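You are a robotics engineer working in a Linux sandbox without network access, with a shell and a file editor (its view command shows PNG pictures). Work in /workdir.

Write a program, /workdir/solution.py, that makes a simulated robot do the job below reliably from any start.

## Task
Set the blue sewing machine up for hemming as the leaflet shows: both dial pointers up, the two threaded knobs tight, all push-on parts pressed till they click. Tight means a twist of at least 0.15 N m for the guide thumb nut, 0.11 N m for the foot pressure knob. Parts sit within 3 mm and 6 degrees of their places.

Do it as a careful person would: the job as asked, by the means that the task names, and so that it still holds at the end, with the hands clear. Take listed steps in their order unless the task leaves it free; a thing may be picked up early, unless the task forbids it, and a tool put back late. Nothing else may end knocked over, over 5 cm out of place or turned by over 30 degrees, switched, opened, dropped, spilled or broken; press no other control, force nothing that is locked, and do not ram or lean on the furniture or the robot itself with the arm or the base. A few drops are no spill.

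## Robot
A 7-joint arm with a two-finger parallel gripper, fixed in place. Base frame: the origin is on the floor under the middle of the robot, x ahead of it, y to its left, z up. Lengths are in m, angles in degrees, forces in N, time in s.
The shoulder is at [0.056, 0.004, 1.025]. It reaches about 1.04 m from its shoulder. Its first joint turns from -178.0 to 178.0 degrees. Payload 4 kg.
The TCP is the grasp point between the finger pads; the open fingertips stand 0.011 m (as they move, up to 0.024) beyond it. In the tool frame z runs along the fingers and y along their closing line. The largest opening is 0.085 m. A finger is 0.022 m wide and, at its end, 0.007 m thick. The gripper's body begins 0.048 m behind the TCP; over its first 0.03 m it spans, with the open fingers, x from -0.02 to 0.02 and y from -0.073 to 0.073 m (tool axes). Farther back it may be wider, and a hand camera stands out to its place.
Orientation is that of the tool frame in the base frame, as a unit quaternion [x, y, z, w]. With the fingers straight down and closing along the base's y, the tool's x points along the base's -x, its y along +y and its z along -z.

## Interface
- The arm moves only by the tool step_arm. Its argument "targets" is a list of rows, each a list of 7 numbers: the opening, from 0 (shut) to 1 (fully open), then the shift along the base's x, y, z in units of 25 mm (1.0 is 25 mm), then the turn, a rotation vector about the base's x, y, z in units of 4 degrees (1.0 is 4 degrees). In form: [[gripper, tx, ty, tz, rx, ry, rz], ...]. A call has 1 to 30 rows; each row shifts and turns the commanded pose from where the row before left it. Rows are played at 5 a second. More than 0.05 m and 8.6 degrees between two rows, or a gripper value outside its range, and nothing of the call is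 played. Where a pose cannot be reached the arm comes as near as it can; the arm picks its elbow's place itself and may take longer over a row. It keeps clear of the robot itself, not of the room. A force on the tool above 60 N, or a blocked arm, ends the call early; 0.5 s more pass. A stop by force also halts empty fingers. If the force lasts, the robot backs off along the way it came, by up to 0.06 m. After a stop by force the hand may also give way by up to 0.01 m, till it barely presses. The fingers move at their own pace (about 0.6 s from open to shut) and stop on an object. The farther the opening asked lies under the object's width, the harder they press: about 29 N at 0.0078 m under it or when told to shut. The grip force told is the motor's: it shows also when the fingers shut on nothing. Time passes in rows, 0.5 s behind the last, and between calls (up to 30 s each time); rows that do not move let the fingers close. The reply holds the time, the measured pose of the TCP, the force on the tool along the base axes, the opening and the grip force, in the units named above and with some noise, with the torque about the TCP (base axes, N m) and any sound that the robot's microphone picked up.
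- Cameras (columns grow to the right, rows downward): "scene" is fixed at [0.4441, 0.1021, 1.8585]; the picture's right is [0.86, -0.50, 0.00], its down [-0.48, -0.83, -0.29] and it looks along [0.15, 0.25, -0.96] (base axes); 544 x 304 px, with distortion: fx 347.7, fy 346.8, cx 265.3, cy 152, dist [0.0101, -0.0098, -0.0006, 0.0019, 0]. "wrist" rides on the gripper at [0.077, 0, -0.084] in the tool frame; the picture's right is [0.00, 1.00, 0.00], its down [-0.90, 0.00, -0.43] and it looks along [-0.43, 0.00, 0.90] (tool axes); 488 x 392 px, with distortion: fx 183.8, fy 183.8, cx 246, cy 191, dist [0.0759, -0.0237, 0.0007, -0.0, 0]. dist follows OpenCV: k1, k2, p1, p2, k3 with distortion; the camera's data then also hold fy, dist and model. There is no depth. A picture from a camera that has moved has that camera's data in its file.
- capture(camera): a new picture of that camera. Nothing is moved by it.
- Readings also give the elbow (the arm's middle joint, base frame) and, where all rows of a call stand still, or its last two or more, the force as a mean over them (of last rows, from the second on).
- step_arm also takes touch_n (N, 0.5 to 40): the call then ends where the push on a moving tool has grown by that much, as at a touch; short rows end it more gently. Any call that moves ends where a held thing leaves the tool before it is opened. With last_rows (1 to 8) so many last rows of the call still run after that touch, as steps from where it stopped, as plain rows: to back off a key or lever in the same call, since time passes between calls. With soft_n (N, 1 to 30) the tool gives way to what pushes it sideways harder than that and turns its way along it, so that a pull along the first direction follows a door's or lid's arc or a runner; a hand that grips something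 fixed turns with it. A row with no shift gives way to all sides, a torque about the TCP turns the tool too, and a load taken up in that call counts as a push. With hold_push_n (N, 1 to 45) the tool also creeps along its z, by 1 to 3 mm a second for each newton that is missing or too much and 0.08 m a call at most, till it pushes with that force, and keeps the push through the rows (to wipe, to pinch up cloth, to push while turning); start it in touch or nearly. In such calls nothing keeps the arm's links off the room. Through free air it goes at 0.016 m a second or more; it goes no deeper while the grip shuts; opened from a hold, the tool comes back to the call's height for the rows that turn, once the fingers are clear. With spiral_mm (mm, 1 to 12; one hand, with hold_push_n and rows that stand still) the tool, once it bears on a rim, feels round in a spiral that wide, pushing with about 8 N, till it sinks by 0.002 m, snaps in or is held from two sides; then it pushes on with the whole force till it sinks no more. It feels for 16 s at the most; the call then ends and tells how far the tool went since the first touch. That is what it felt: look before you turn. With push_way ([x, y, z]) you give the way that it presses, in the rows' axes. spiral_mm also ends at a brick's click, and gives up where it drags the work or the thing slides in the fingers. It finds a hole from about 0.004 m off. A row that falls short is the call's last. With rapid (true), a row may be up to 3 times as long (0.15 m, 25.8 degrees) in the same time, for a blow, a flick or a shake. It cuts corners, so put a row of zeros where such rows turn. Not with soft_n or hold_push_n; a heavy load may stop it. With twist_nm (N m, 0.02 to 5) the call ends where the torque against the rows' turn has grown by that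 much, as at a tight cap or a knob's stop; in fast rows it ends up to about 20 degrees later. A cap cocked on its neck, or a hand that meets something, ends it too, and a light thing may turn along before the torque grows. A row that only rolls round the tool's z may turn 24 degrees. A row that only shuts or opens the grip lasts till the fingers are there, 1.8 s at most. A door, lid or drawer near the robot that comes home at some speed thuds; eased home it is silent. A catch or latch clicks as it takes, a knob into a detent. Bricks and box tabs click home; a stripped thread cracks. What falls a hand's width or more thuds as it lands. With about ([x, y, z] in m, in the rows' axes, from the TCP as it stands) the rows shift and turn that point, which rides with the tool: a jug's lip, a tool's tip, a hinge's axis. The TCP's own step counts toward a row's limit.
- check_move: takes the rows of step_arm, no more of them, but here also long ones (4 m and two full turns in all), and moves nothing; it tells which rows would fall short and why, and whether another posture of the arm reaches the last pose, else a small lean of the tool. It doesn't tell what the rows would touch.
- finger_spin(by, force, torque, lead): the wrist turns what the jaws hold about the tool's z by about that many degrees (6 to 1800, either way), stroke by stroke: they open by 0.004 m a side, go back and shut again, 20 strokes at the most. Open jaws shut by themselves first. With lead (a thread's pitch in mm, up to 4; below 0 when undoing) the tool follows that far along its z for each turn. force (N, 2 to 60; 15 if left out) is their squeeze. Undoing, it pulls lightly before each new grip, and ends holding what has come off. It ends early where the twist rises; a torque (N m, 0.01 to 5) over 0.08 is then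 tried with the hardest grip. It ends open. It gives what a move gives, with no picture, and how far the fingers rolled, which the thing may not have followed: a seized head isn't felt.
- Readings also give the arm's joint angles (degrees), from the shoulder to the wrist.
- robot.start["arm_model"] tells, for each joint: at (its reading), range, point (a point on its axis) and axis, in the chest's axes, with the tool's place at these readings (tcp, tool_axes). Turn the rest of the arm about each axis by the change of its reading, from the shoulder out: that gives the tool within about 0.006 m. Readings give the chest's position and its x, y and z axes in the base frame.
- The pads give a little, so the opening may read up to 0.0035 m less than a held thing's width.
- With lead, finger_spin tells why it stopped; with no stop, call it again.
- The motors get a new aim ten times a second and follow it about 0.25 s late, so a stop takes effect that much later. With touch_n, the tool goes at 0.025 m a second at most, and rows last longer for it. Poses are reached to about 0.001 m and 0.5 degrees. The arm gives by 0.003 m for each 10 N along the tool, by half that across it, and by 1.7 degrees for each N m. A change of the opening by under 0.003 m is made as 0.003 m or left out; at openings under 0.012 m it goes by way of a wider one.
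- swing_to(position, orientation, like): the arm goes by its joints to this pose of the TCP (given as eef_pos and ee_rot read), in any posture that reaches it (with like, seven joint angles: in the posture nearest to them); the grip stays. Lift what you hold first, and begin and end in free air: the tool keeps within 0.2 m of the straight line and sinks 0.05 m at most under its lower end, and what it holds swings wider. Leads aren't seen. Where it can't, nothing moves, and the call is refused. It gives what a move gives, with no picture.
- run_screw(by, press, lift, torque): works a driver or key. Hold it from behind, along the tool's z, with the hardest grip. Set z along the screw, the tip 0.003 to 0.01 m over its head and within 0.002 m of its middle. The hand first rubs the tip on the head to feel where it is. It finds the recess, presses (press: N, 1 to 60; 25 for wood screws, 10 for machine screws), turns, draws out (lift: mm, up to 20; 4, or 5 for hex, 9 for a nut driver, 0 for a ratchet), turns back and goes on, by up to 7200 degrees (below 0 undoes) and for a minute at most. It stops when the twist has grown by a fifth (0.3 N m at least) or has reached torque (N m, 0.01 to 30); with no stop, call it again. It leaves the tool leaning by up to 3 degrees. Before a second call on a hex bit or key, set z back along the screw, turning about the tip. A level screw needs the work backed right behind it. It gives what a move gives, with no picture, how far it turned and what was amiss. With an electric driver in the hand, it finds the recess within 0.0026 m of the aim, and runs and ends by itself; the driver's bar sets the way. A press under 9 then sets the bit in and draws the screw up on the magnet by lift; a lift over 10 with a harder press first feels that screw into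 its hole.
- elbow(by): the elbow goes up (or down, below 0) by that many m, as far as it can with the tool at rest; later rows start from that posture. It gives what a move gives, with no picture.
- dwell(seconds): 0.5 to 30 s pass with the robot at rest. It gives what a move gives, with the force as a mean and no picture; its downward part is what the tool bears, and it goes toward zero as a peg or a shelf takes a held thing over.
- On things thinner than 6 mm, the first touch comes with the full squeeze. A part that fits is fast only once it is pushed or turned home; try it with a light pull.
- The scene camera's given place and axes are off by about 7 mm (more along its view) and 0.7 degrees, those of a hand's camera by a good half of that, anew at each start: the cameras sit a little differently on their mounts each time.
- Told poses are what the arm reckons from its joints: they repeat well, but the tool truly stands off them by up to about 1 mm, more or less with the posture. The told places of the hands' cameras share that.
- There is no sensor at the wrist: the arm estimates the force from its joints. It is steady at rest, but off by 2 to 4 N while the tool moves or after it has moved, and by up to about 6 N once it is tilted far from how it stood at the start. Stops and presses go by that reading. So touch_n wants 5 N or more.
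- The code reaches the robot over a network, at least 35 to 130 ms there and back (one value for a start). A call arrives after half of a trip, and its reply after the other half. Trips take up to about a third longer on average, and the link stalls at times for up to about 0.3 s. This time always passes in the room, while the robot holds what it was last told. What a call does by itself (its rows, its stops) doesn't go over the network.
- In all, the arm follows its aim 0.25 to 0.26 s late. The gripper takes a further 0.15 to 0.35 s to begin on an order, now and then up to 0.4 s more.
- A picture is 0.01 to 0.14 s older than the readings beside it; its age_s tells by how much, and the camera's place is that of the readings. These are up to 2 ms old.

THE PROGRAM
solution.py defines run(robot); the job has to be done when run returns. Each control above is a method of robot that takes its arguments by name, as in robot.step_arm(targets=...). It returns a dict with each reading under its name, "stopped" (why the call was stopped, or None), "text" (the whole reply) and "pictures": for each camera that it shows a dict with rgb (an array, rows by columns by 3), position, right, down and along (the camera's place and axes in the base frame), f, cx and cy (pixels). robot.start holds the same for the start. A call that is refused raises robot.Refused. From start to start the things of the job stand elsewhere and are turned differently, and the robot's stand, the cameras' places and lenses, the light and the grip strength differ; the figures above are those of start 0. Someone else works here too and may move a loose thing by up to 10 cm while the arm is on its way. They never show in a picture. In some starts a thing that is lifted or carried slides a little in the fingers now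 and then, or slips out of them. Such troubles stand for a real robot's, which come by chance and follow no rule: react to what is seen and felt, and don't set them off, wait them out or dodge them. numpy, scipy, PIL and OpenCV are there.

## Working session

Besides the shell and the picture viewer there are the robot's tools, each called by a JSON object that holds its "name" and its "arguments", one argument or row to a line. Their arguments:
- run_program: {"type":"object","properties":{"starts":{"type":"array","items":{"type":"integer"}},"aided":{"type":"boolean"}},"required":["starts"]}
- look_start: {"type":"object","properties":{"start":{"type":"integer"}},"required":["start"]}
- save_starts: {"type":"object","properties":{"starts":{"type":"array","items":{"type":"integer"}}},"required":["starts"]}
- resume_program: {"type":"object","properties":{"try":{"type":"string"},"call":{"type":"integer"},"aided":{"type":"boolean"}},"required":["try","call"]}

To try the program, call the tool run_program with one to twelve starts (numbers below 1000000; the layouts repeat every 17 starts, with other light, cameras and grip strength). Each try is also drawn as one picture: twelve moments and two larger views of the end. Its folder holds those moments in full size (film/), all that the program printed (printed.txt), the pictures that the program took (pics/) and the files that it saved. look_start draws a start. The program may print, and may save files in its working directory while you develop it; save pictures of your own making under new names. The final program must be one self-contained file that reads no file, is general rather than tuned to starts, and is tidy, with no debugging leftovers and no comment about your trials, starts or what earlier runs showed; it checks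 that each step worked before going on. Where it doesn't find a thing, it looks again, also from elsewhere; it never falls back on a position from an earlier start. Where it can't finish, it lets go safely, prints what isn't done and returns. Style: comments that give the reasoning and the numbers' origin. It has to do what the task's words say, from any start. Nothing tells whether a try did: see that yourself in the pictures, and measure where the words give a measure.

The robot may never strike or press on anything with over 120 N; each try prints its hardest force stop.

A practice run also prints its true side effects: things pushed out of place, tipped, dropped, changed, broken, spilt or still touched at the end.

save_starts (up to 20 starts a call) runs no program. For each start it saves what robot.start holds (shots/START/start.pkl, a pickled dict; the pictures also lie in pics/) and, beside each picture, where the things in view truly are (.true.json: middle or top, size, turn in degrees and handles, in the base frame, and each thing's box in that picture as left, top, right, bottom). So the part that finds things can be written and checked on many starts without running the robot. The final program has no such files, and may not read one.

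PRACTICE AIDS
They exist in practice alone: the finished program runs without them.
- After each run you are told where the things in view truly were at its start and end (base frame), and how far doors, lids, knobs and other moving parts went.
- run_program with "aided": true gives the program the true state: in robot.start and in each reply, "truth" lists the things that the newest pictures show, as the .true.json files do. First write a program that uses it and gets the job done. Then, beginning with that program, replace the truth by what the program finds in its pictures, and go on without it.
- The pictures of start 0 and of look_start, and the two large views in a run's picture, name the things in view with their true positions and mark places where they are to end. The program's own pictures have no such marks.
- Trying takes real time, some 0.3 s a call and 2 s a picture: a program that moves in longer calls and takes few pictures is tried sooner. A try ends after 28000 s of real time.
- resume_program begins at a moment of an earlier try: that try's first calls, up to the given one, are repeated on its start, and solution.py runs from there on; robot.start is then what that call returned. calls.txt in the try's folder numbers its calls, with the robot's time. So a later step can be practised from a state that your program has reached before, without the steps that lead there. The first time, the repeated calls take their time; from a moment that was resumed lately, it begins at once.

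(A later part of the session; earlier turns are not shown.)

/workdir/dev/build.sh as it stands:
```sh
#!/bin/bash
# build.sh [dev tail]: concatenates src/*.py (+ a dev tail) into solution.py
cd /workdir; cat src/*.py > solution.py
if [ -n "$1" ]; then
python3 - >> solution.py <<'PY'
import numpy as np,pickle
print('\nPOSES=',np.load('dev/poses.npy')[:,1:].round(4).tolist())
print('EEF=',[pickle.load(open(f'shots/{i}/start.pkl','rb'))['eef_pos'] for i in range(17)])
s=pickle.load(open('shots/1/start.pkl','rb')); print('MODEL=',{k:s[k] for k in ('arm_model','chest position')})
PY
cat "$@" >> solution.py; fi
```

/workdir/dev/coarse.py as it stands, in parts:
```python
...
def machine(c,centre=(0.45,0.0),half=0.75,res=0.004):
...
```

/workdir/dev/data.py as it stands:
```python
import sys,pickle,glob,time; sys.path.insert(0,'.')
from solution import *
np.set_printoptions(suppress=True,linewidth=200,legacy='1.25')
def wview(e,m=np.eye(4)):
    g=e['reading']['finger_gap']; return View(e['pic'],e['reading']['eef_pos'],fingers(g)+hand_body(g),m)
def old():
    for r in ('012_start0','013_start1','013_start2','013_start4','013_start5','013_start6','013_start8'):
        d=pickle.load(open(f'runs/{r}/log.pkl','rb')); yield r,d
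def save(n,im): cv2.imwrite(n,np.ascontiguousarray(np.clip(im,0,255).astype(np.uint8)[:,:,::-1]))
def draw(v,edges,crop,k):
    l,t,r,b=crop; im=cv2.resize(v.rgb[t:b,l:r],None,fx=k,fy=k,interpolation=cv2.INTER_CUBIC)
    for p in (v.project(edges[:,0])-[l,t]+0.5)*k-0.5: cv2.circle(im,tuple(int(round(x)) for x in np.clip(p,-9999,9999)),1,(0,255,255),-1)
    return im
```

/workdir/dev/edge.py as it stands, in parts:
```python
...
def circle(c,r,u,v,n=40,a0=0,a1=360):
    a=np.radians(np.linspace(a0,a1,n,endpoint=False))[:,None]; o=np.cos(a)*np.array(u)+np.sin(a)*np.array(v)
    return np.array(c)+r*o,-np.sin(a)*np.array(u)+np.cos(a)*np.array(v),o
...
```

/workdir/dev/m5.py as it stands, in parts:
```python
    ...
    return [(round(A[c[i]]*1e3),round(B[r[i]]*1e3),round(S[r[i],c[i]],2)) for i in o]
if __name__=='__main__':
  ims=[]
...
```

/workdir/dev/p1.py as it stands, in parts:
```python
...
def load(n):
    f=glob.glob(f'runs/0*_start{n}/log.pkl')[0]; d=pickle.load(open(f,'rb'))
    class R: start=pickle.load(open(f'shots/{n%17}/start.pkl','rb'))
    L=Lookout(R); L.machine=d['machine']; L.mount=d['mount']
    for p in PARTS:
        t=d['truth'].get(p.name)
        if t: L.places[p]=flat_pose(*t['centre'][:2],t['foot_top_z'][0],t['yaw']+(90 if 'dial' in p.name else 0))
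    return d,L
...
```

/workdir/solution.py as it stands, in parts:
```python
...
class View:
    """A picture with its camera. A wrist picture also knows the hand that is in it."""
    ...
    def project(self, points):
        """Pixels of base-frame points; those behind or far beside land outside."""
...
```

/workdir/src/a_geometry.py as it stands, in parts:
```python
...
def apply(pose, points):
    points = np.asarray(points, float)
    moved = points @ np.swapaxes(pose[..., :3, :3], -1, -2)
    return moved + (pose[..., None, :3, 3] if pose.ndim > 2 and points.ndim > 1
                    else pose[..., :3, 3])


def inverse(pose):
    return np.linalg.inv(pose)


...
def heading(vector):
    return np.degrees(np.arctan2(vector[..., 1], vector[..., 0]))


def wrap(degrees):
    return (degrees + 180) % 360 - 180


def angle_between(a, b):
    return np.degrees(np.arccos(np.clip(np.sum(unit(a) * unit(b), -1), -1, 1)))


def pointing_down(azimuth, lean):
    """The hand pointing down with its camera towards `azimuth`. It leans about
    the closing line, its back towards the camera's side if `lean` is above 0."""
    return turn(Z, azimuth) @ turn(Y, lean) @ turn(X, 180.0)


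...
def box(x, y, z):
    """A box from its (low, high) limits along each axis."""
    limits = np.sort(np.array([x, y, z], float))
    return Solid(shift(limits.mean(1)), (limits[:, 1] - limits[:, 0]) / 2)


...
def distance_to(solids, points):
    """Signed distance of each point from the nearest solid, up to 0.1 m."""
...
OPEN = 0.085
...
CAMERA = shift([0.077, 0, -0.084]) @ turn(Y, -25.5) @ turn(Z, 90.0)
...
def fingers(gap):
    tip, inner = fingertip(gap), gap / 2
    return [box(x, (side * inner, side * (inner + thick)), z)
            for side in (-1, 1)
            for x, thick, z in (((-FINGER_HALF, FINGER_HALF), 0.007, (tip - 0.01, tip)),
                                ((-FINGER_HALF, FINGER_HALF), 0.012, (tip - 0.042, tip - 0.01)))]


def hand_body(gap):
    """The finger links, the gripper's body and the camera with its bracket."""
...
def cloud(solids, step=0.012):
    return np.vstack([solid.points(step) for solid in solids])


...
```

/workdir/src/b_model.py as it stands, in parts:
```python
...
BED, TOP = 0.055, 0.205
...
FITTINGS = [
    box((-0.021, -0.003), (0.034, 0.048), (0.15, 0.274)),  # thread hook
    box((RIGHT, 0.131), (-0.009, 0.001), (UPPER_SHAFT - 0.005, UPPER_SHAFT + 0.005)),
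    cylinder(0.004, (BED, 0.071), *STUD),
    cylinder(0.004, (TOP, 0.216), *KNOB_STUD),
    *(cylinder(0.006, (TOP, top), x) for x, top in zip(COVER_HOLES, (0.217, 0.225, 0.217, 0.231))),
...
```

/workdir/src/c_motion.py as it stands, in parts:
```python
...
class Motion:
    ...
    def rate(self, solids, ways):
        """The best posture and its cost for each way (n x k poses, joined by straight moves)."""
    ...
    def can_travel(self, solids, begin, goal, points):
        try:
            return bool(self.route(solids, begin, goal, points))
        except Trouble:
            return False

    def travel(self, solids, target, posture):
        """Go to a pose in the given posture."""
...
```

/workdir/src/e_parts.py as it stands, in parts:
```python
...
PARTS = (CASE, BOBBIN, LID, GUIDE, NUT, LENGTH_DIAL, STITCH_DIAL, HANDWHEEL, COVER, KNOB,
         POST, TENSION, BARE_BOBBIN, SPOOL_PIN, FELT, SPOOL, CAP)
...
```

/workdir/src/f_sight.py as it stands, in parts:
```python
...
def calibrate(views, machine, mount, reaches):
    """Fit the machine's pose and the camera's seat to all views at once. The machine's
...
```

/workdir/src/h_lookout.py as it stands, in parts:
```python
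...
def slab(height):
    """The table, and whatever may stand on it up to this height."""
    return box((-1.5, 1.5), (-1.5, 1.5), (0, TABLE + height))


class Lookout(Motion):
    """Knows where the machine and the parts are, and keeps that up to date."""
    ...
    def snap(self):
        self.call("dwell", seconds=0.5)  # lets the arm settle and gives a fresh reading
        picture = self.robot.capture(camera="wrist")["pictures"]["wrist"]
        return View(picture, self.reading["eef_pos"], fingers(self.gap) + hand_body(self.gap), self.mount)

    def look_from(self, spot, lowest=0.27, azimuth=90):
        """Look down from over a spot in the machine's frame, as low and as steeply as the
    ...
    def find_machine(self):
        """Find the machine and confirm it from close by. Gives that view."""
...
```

View /workdir/start0/pics/000_scene.png

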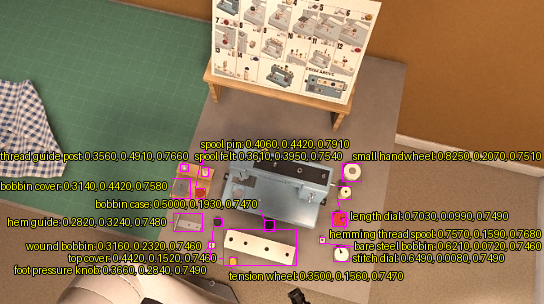

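```bash
cd /workdir && cat > dev/t10.py <<'E'

import pickle
def run(robot):
    d=Lookout(robot); d.find_machine(); V=[]
    V+=d.look_from((-0.16,-0.2)); V+=d.look_from((0.05,-0.1),azimuth=180); V+=d.look_from((-0.15,-0.06),azimuth=0)
    d.machine,d.mount,_=calibrate(V,d.machine,d.mount,(6,3,1.5,1.5)); log=[]
    for eye,at in (((-0.25,0.0,0.42),(-0.3,0.2,0.19)),((-0.38,0.05,0.3),(-0.3,0.2,0.19)),((-0.36,0.02,0.2),(-0.28,0.2,0.16)),((-0.3,0.12,0.24),(-0.1,0.04,0.1)),((-0.1,0.13,0.3),(-0.1,0.04,0.1)),((0.05,0.0,0.42),(0.1,0.2,0.19)),((0.24,0.05,0.3),(0.1,0.2,0.19)),((0.22,0.02,0.2),(0.08,0.2,0.16)),((0.22,0.12,0.24),(0.05,0.04,0.1))):
        solids=d.solids()+[slab(0.07)]
        ch=np.array([(a,l) for a in range(-180,180,10) for l in range(-80,41,5)]); tools=d.machine@pointing_down(ch[:,0],ch[:,1])
        e=apply(d.machine,eye); tools[:,:3,3]=e-tools[:,:3,:3]@CAMERA[:3,3]
        off=angle_between((tools@CAMERA)[:,:3,2],apply(d.machine,at)-e); tools=tools[off<35]; off=off[off<35]
        q,c=d.rate(solids,tools[:,None]); c+=(off/20)**2; pts=cloud(fingers(OPEN)+hand_body(OPEN),0.016)
        c[distance_to(solids,apply(tools,pts)).min(1)<0.015]=np.inf; ok=False
        for b in np.argsort(c)[:5]:
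            if np.isfinite(c[b]) and d.can_travel(solids,d.joints,q[b],pts):
                d.travel(solids,tools[b],q[b]); log.append(d.snap()); ok=True; break
        print(eye,ok)
    pickle.dump(dict(V=[dict(v.__dict__,hand=None) for v in log],machine=d.machine),open('log.pkl','wb'))
E
dev/build.sh dev/t10.py; python3 - <<'E'
import pickle,glob,numpy as np,sys
sys.path.insert(0,'.'); sys.path.insert(0,'dev')
from p1 import *
for n in range(17,34):
    d,L=load(n); print(n,(apply(inverse(L.machine),L.arm.shoulder)*1e3).round(),round(float(heading(L.machine[:3,0]))),end=' | ')
E
```

```text
17 [-200. -592.  285.] -45 | 18 [-333. -535.  285.] 0 | 19 [ -85. -543.  285.] -135 | 20 [-199. -591.  285.] -45 | 21 [-342. -525.  285.] -90 | 22 [  65. -493.  285.] -135 | 23 [ 208. -475.  285.] -90 | 24 [-100. -543.  285.] -45 | 25 [ 147. -535.  285.] -180 | 26 [ 157. -525.  285.] -90 | 27 [  99. -642.  285.] -45 | 28 [-200. -592.  285.] -45 | 29 [ 108. -475.  285.] -90 | 30 [-250. -542.  285.] -45 | 31 [-343. -425.  285.] -90 | 32 [   7. -474.  285.] -90 | 33 [-200. -542.  285.] -45 | 
```

{"name": "run_program", "arguments": {
  "starts": [5]
}}

```text
start 5: the program ran to its end; ended at 148 s after 63 calls; force stops 0; side effects: none; picture: runs/030_start5/film.png
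truly, at the start (base frame, m): bobbin case middle [0.613, -0.312, 0.747], turned -133.0 degrees; wound bobbin middle [0.784, -0.088, 0.746], turned -81.0 degrees; hem guide middle [0.563, 0.046, 0.748], turned -35.0 degrees; top cover middle [0.386, -0.063, 0.746], turned -122.0 degrees; spool felt middle [0.636, -0.134, 0.754], turned -154.0 degrees; hemming thread spool middle [0.394, -0.602, 0.768], turned 170.0 degrees; bare steel bobbin middle [0.229, -0.232, 0.746], turned 50.0 degrees; bobbin cover middle [0.696, -0.105, 0.758], turned -154.0 degrees; stitch dial middle [0.575, -0.37, 0.749], turned 71.0 degrees; length dial middle [0.154, -0.316, 0.749], turned -87.0 degrees; small handwheel middle [0.237, -0.457, 0.751], turned -140.0 degrees; foot pressure knob middle [0.498, -0.438, 0.749], turned 65.0 degrees; thread guide post middle [0.729, -0.161, 0.766], turned -154.0 degrees; tension wheel middle [0.257, -0.356, 0.747], turned 153.0 degrees; spool pin middle [0.666, -0.192, 0.791], turned -154.0 degrees; spool cap middle [0.303, -0.43, 0.747], turned 39.0 degrees
truly, at the end (base frame, m): bobbin case middle [0.613, -0.312, 0.747], turned -133.0 degrees; wound bobbin middle [0.784, -0.088, 0.746], turned -81.0 degrees; hem guide middle [0.563, 0.046, 0.748], turned -35.0 degrees; top cover middle [0.386, -0.063, 0.746], turned -122.0 degrees; spool felt middle [0.636, -0.134, 0.754], turned -154.0 degrees; hemming thread spool middle [0.394, -0.602, 0.768], turned 170.0 degrees; bare steel bobbin middle [0.229, -0.232, 0.746], turned 50.0 degrees; bobbin cover middle [0.696, -0.105, 0.758], turned -154.0 degrees; guide thumb nut middle [0.606, -0.233, 0.745], turned 53.0 degrees; stitch dial middle [0.575, -0.37, 0.749], turned 71.0 degrees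; length dial middle [0.154, -0.316, 0.749], turned -87.0 degrees; small handwheel middle [0.237, -0.457, 0.751], turned -140.0 degrees; foot pressure knob middle [0.498, -0.438, 0.749], turned 65.0 degrees; thread guide post middle [0.729, -0.161, 0.766], turned -154.0 degrees; tension wheel middle [0.257, -0.356, 0.747], turned 153.0 degrees; spool pin middle [0.666, -0.192, 0.791], turned -154.0 degrees
(-0.25, 0.0, 0.42) True
(-0.38, 0.05, 0.3) True
(-0.36, 0.02, 0.2) True
(-0.3, 0.12, 0.24) True
(-0.1, 0.13, 0.3) True
(0.05, 0.0, 0.42) True
(0.24, 0.05, 0.3) True
(0.22, 0.02, 0.2) True
(0.22, 0.12, 0.24) True
```

```bash
cd /workdir && cat > dev/m6.py <<'E'
from data import *
import solution as S
d=pickle.load(open('runs/030_start5/log.pkl','rb')); M=d['machine']; V=[]
for x in d['V']:
    v=View.__new__(View); v.__dict__.update(x); V.append(v)
def boxedges(s):
    c=np.array([[i,j,k] for i in (-1,1) for j in (-1,1) for k in (-1,1)])*s.half; c=apply(M@s.frame,c)
    return np.vstack([np.linspace(c[a],c[b],40) for a in range(8) for b in range(a) if bin(a^b).count('1')==1])
def tri(obs):
    from scipy.optimize import least_squares
    r=least_squares(lambda p:np.concatenate([V[i].project(apply(M,p[None]))[0]-px for i,px in obs]),[0,0.2,0.15]); return (r.x*1e3).round(1),r.fun.round(1)
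if __name__=='__main__':
    ims=[]
    for i,v in enumerate(V):
        im=v.rgb.copy(); cv2.putText(im,str(i),(3,15),0,0.5,(0,255,0),1); ims.append(im)
        print(i,(apply(inverse(M),v.eye)*1e3).round())
    save('v/a.png',np.vstack([np.hstack(ims[i:i+3]) for i in (0,3,6)]))
E
python3 dev/m6.py
```

```text
0 [-255.    1.  412.]
1 [-382.   56.  294.]
2 [-353.   26.  200.]
3 [-295.  113.  236.]
4 [-105.  126.  294.]
5 [ 58.   5. 417.]
6 [238.  59. 299.]
7 [222.  30. 200.]
8 [211. 119. 237.]
```

View /workdir/v/a.png

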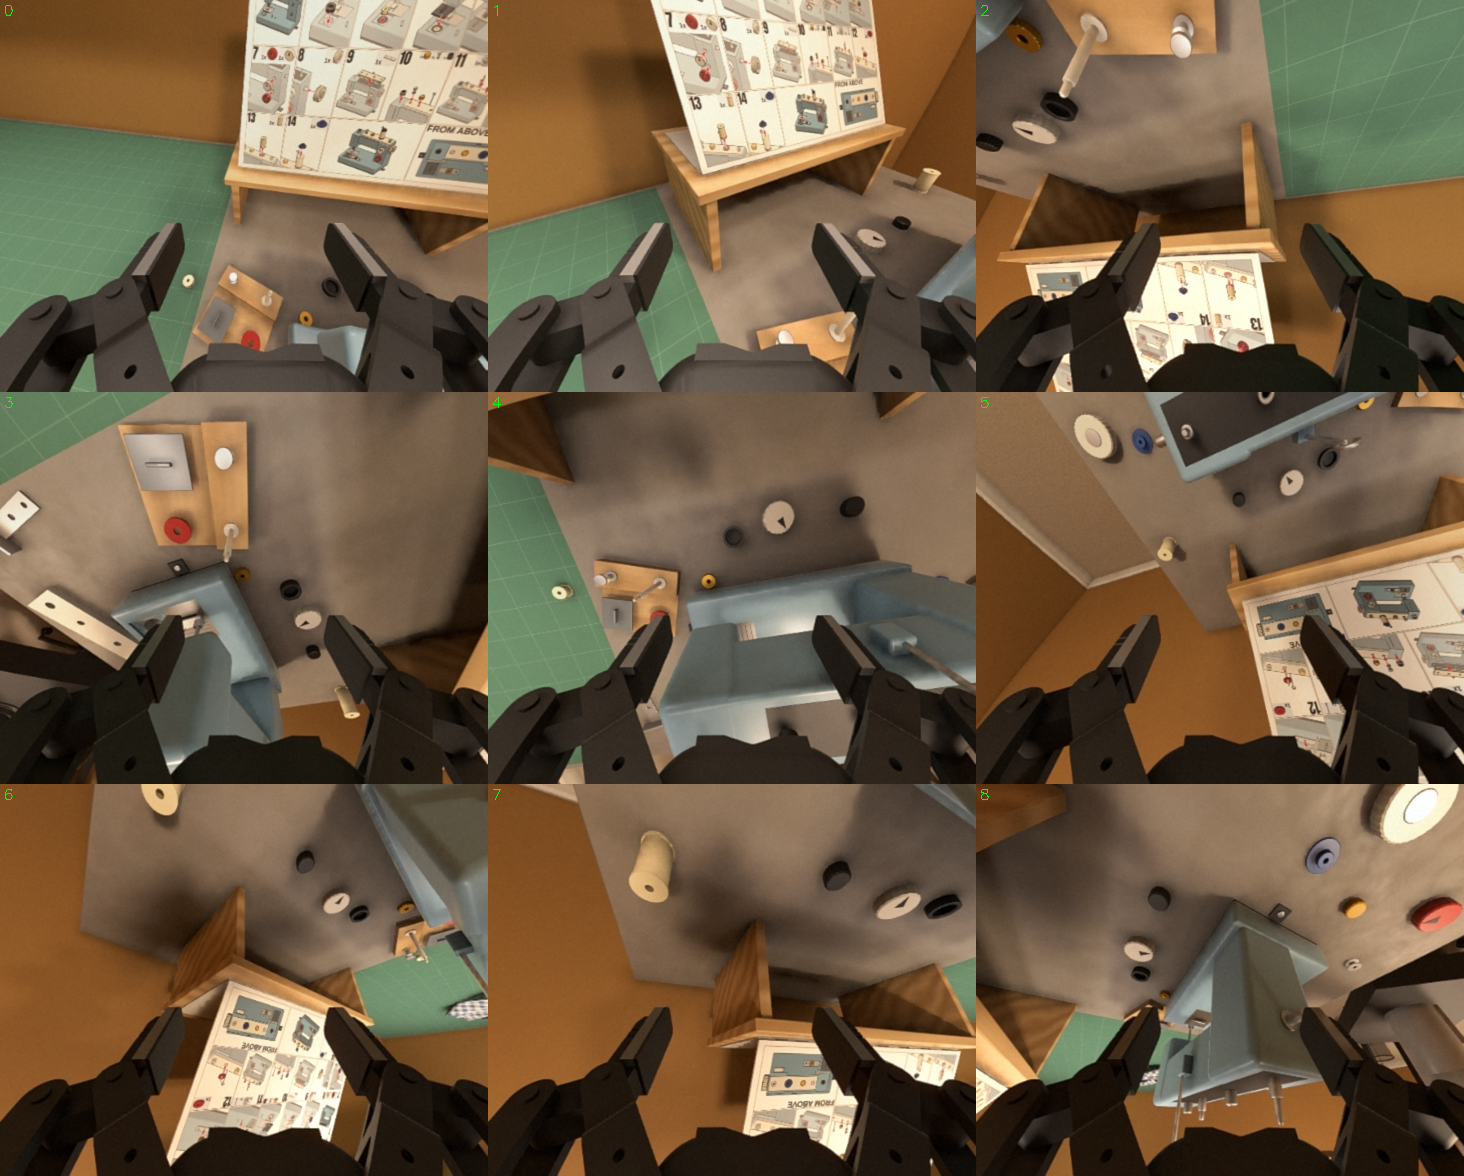

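```bash
cd /workdir && cat > dev/m7.py <<'E'
from m6 import *
print(tri([(0,(226,179)),(1,(694-488,184)),(2,(1281-976,258))]))
print(tri([(1,(906-488,129)),(2,(999-976,258)),(6,(228,955-784)),(7,(709-488,1043-784))]))
print('leaflet BL',tri([(0,(239,166)),(1,(704-488,173))]))
def show(B,idx,k=2):
    ims=[]
    for i in idx:
        v=V[i]; im=cv2.resize(v.rgb,None,fx=k,fy=k,interpolation=cv2.INTER_CUBIC)
        for s in B:
            for p in (v.project(boxedges(s))+0.5)*k-0.5: cv2.circle(im,tuple(int(round(x)) for x in np.clip(p,-9999,9999)),1,(0,255,255),-1)
        ims.append(im[:640,:800] if i in (1,6,7) else im[:640,176:])
    save('v/a.png',np.vstack([np.hstack(ims[i:i+2]) for i in range(0,len(ims),2)]))
if __name__=='__main__':
    show([box((-0.327,0.123),(0.212,0.43),(0.17,0.19)),box((-0.321,-0.305),(0.225,0.42),(0,0.17)),box((0.101,0.117),(0.225,0.42),(0,0.17))],(0,1,2,7))
E
python3 dev/m7.py
```

```text
(array([-337.2,  219.3,  183.4]), array([-4.6, -5.3, -0.6,  2.8, -3.8,  0.2]))
(array([154.7, 232.6, 170.1]), array([  1.6,  -4.3,  -3.8,   4.8, -20.8,   3.7,  19.3, -11. ]))
leaflet BL (array([-312.4,  250.8,  177.5]), array([-0.1, -0.2,  0.1,  0.1]))
```

View /workdir/v/a.png

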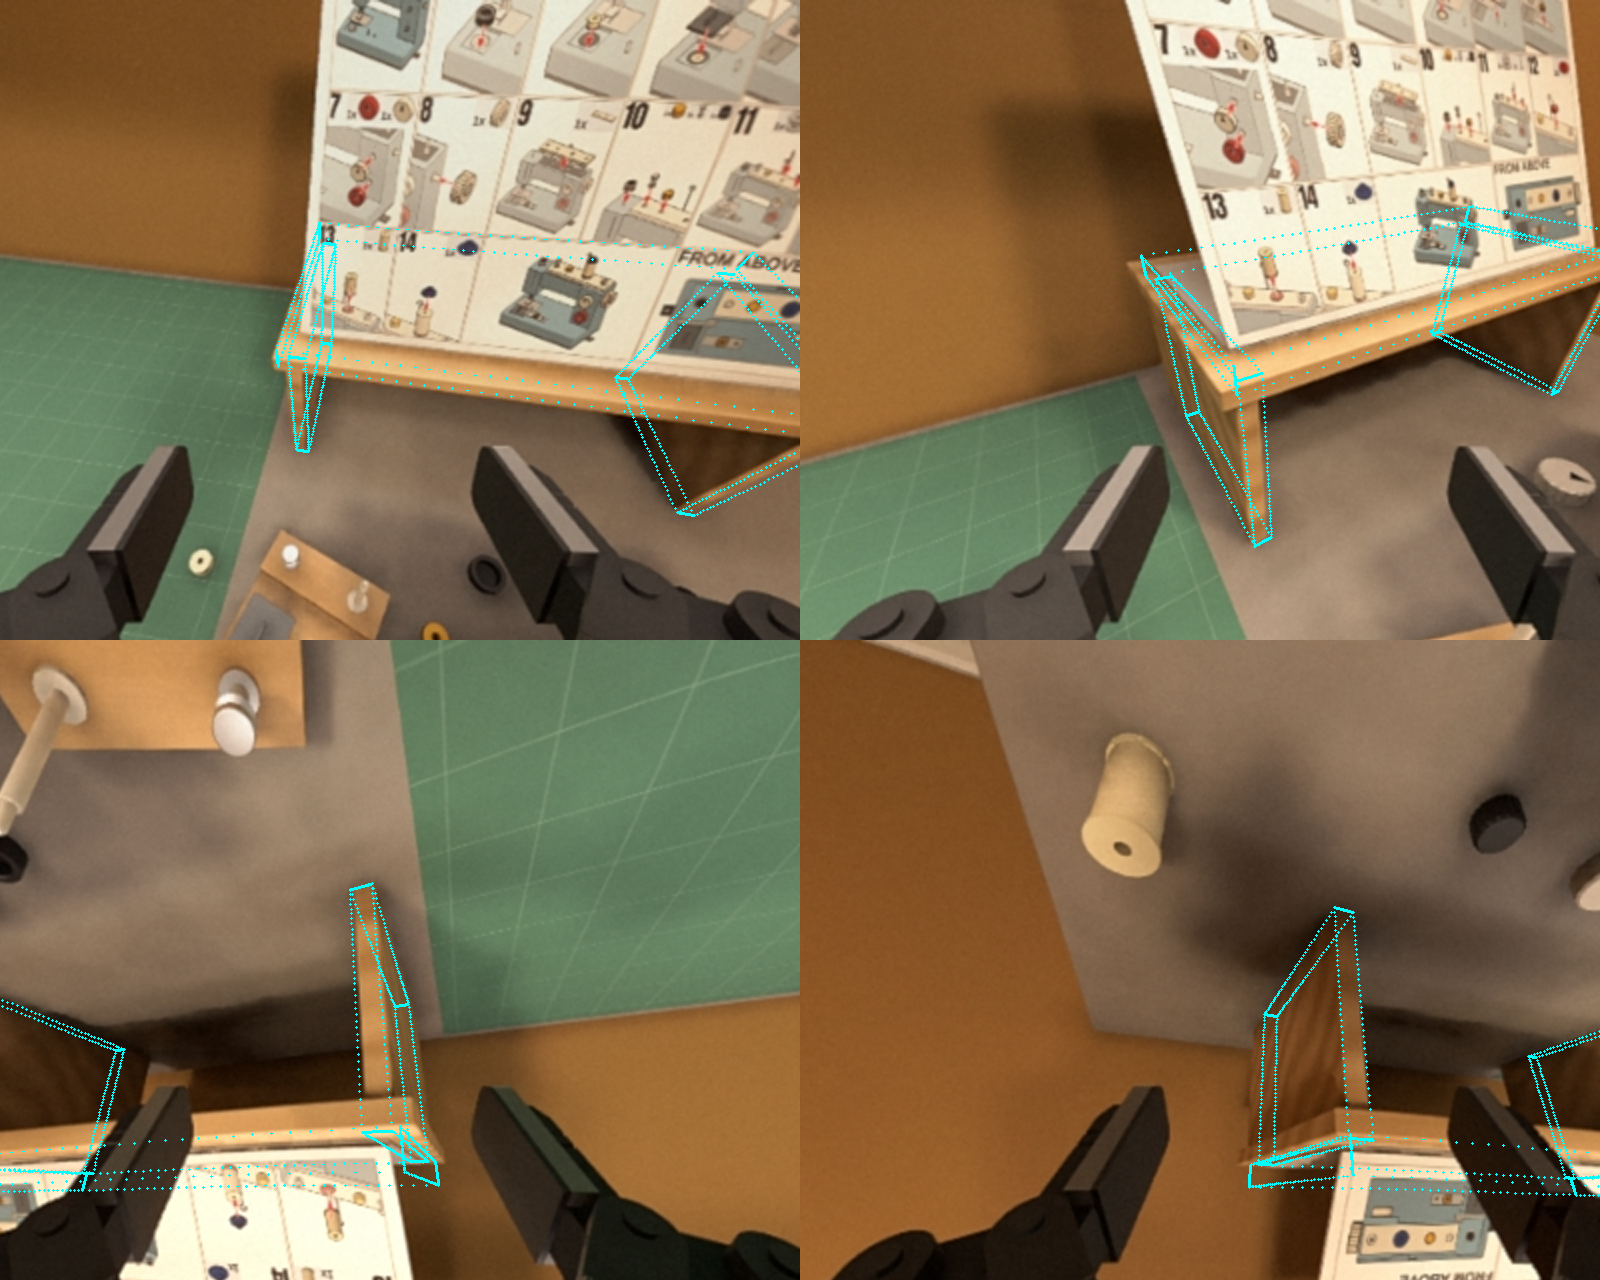

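```bash
cd /workdir && cat > dev/m8.py <<'E'
from m7 import *
print(tri([(0,(224.5,179)),(1,(211,198.5)),(2,(297,241))]))
print(tri([(0,(226.5,185)),(1,(212,205.5)),(2,(295,229))]))
print('BL',tri([(0,(238.5,166)),(1,(216,173)),(2,(279,255))]))
print('BR',tri([(1,(395,123)),(2,(50,265)),(7,(270,256.5)),(6,(230,197))]))
print('left edge up',[tri([(0,(247,y)),(1,(x1,y1))]) for y,x1,y1 in ((56,183,55),)])
show([box((-0.332,0.128),(0.215,0.43),(0.148,0.166)),box((-0.189,0.113),(-0.123,0.044),(0,0.055)),box((-0.169,-0.113),(-0.043,0.034),(0.085,0.205)),box((0.042,0.108),(-0.043,0.037),(0.055,0.205)),FITTINGS[0]],(1,3,4,8))
E
python3 dev/m8.py
```

```text
(array([-337.2,  219.3,  183.4]), array([-4.6, -5.3, -0.6,  2.8, -3.8,  0.2]))
(array([154.7, 232.6, 170.1]), array([  1.6,  -4.3,  -3.8,   4.8, -20.8,   3.7,  19.3, -11. ]))
leaflet BL (array([-312.4,  250.8,  177.5]), array([-0.1, -0.2,  0.1,  0.1]))
(array([-334.3,  219. ,  167.5]), array([-0.7,  1.2, -1.2, -0.7, -1.1, -0.1]))
(array([-333.4,  219.8,  155.3]), array([-1.5, -0.6, -0.6,  0. , -1.3, -0.2]))
BL (array([-311.6,  251. ,  177. ]), array([ 0.8, -0. ,  0.6,  0.2,  1. ,  0.2]))
BR (array([106. , 255.1, 175. ]), array([ 1.3,  0.6,  1. ,  0.6,  0.9, -0.1, -1.1, -0.2]))
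left edge up [(array([-303.6,  372.8,  300.3]), array([ 8.4,  8.9, -6.5, -4.9]))]
```

View /workdir/v/a.png

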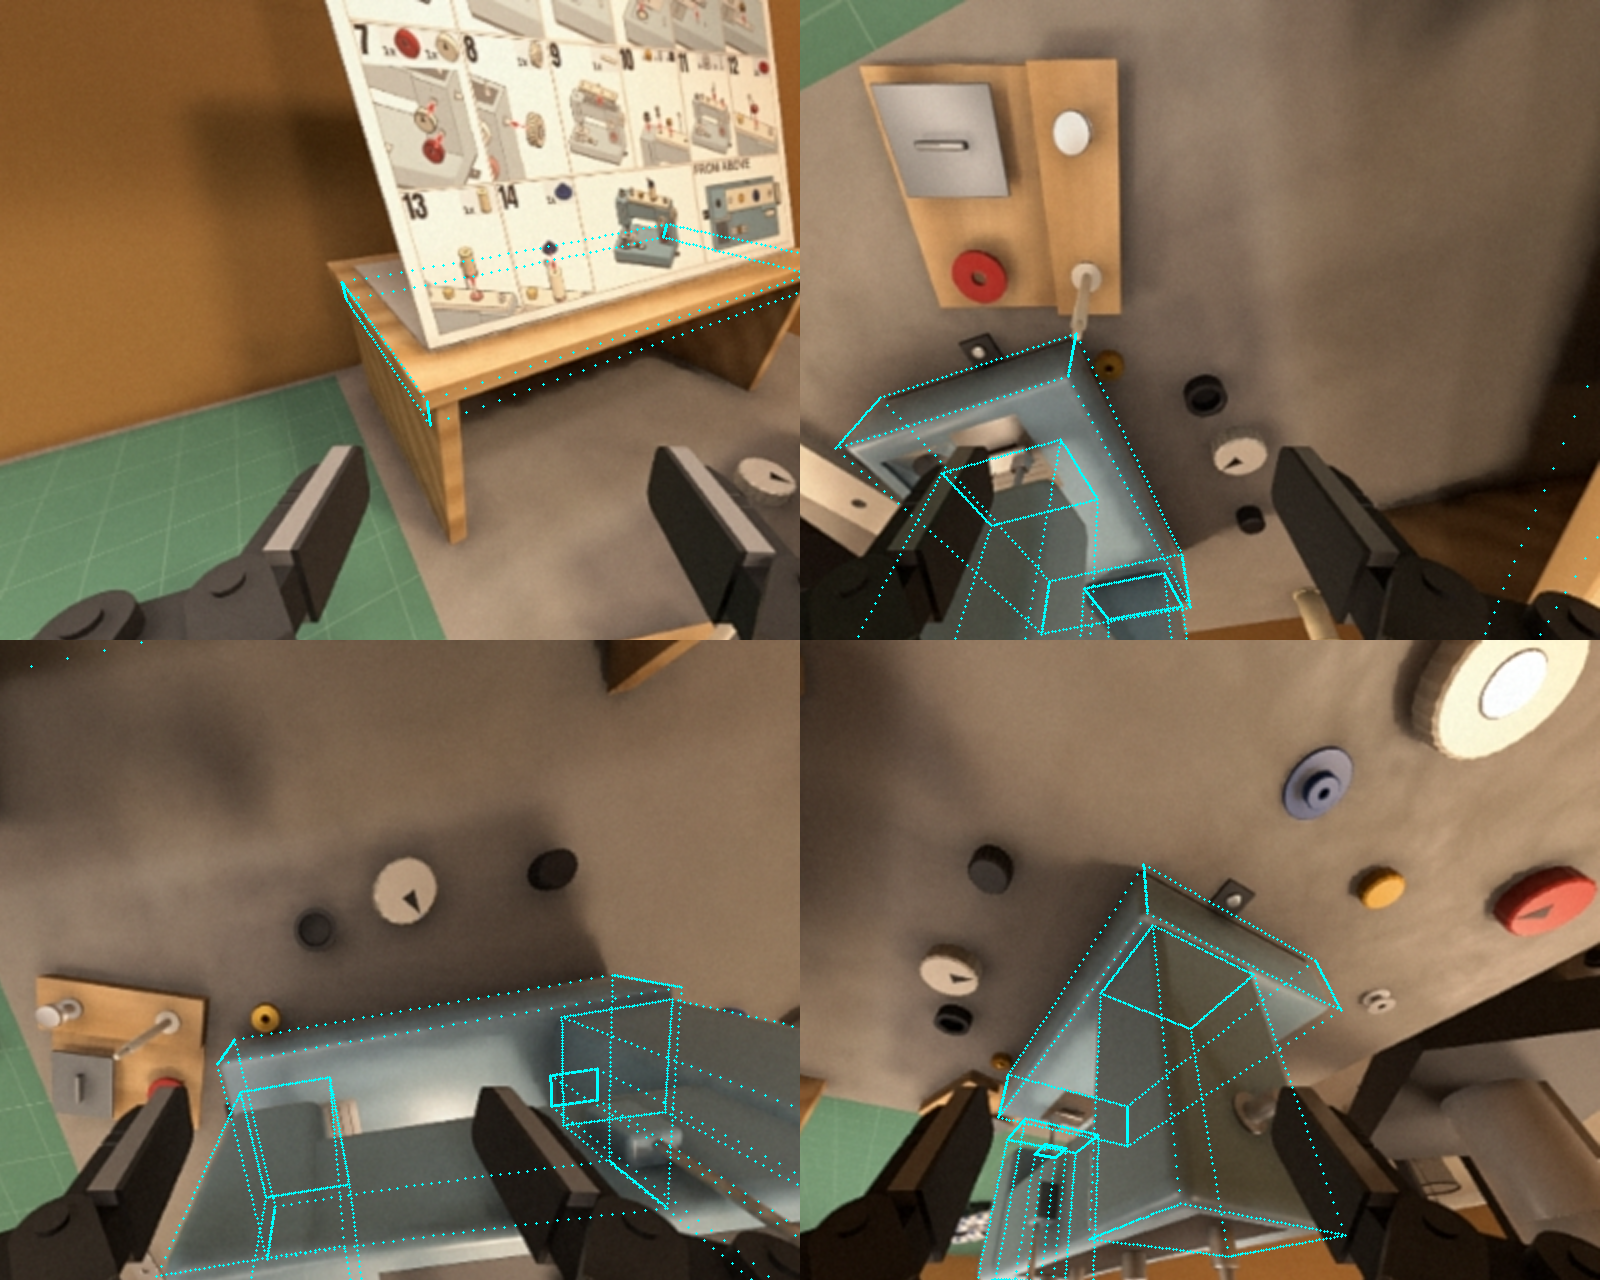

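```bash
cd /workdir && cat > dev/m9.py <<'E'
from m7 import *
from p1 import load
import json
for n in (17,19,22,25,26,27,31):
    d,L=load(n)
    for k,t in d['truth'].items():
        if 'leaf' in k: print(n,(apply(inverse(L.machine),t['centre'])*1e3).round(),round(wrap(t['yaw']-heading(L.machine[:3,0]))),{a:b for a,b in t.items() if a not in('centre','box','name')})
print(set(k for n in range(17,34) for k in load(n)[0]['truth'])-{p.name for p in PARTS})
# leaflet top-left from views 0/1 impossible; use row lines
print('row7',tri([(0,(249,52)),(1,(183,23))]))
ims=[]
for i,c in ((4,(330,200,488,330)),(8,(100,250,258,380)),(5,(290,0,448,130))):
    v=V[i]; k=4; im=cv2.resize(v.rgb,None,fx=k,fy=k,interpolation=cv2.INTER_CUBIC)
    for s in (box((-0.021,-0.003),(0.034,0.048),(0.175,0.2)),box((-0.015,-0.009),(0.038,0.044),(0.2,0.274)),box((-0.113,0.042),(-0.034,0.034),(0.135,TOP))):
        for p in (v.project(boxedges(s))+0.5)*k-0.5: cv2.circle(im,tuple(int(round(x)) for x in np.clip(p,-9999,9999)),1,(0,255,255),-1)
    ims.append(im[c[1]*k:c[3]*k,c[0]*k:c[2]*k])
save('v/a.png',np.hstack(ims))
E
python3 dev/m9.py | tail -n +4
```

```text
19 [-103.  348.  303.] 0 {'size': [0.42, 0.193, 0.265], 'yaw': -135.0, 'tilt': 0, 'foot_top_z': [0.91, 1.175]}
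{'pin rack', 'leaflet'}
row7 (array([-303.4,  332.9,  324. ]), array([ 3.4,  3.3, -2.4, -1.8]))
```

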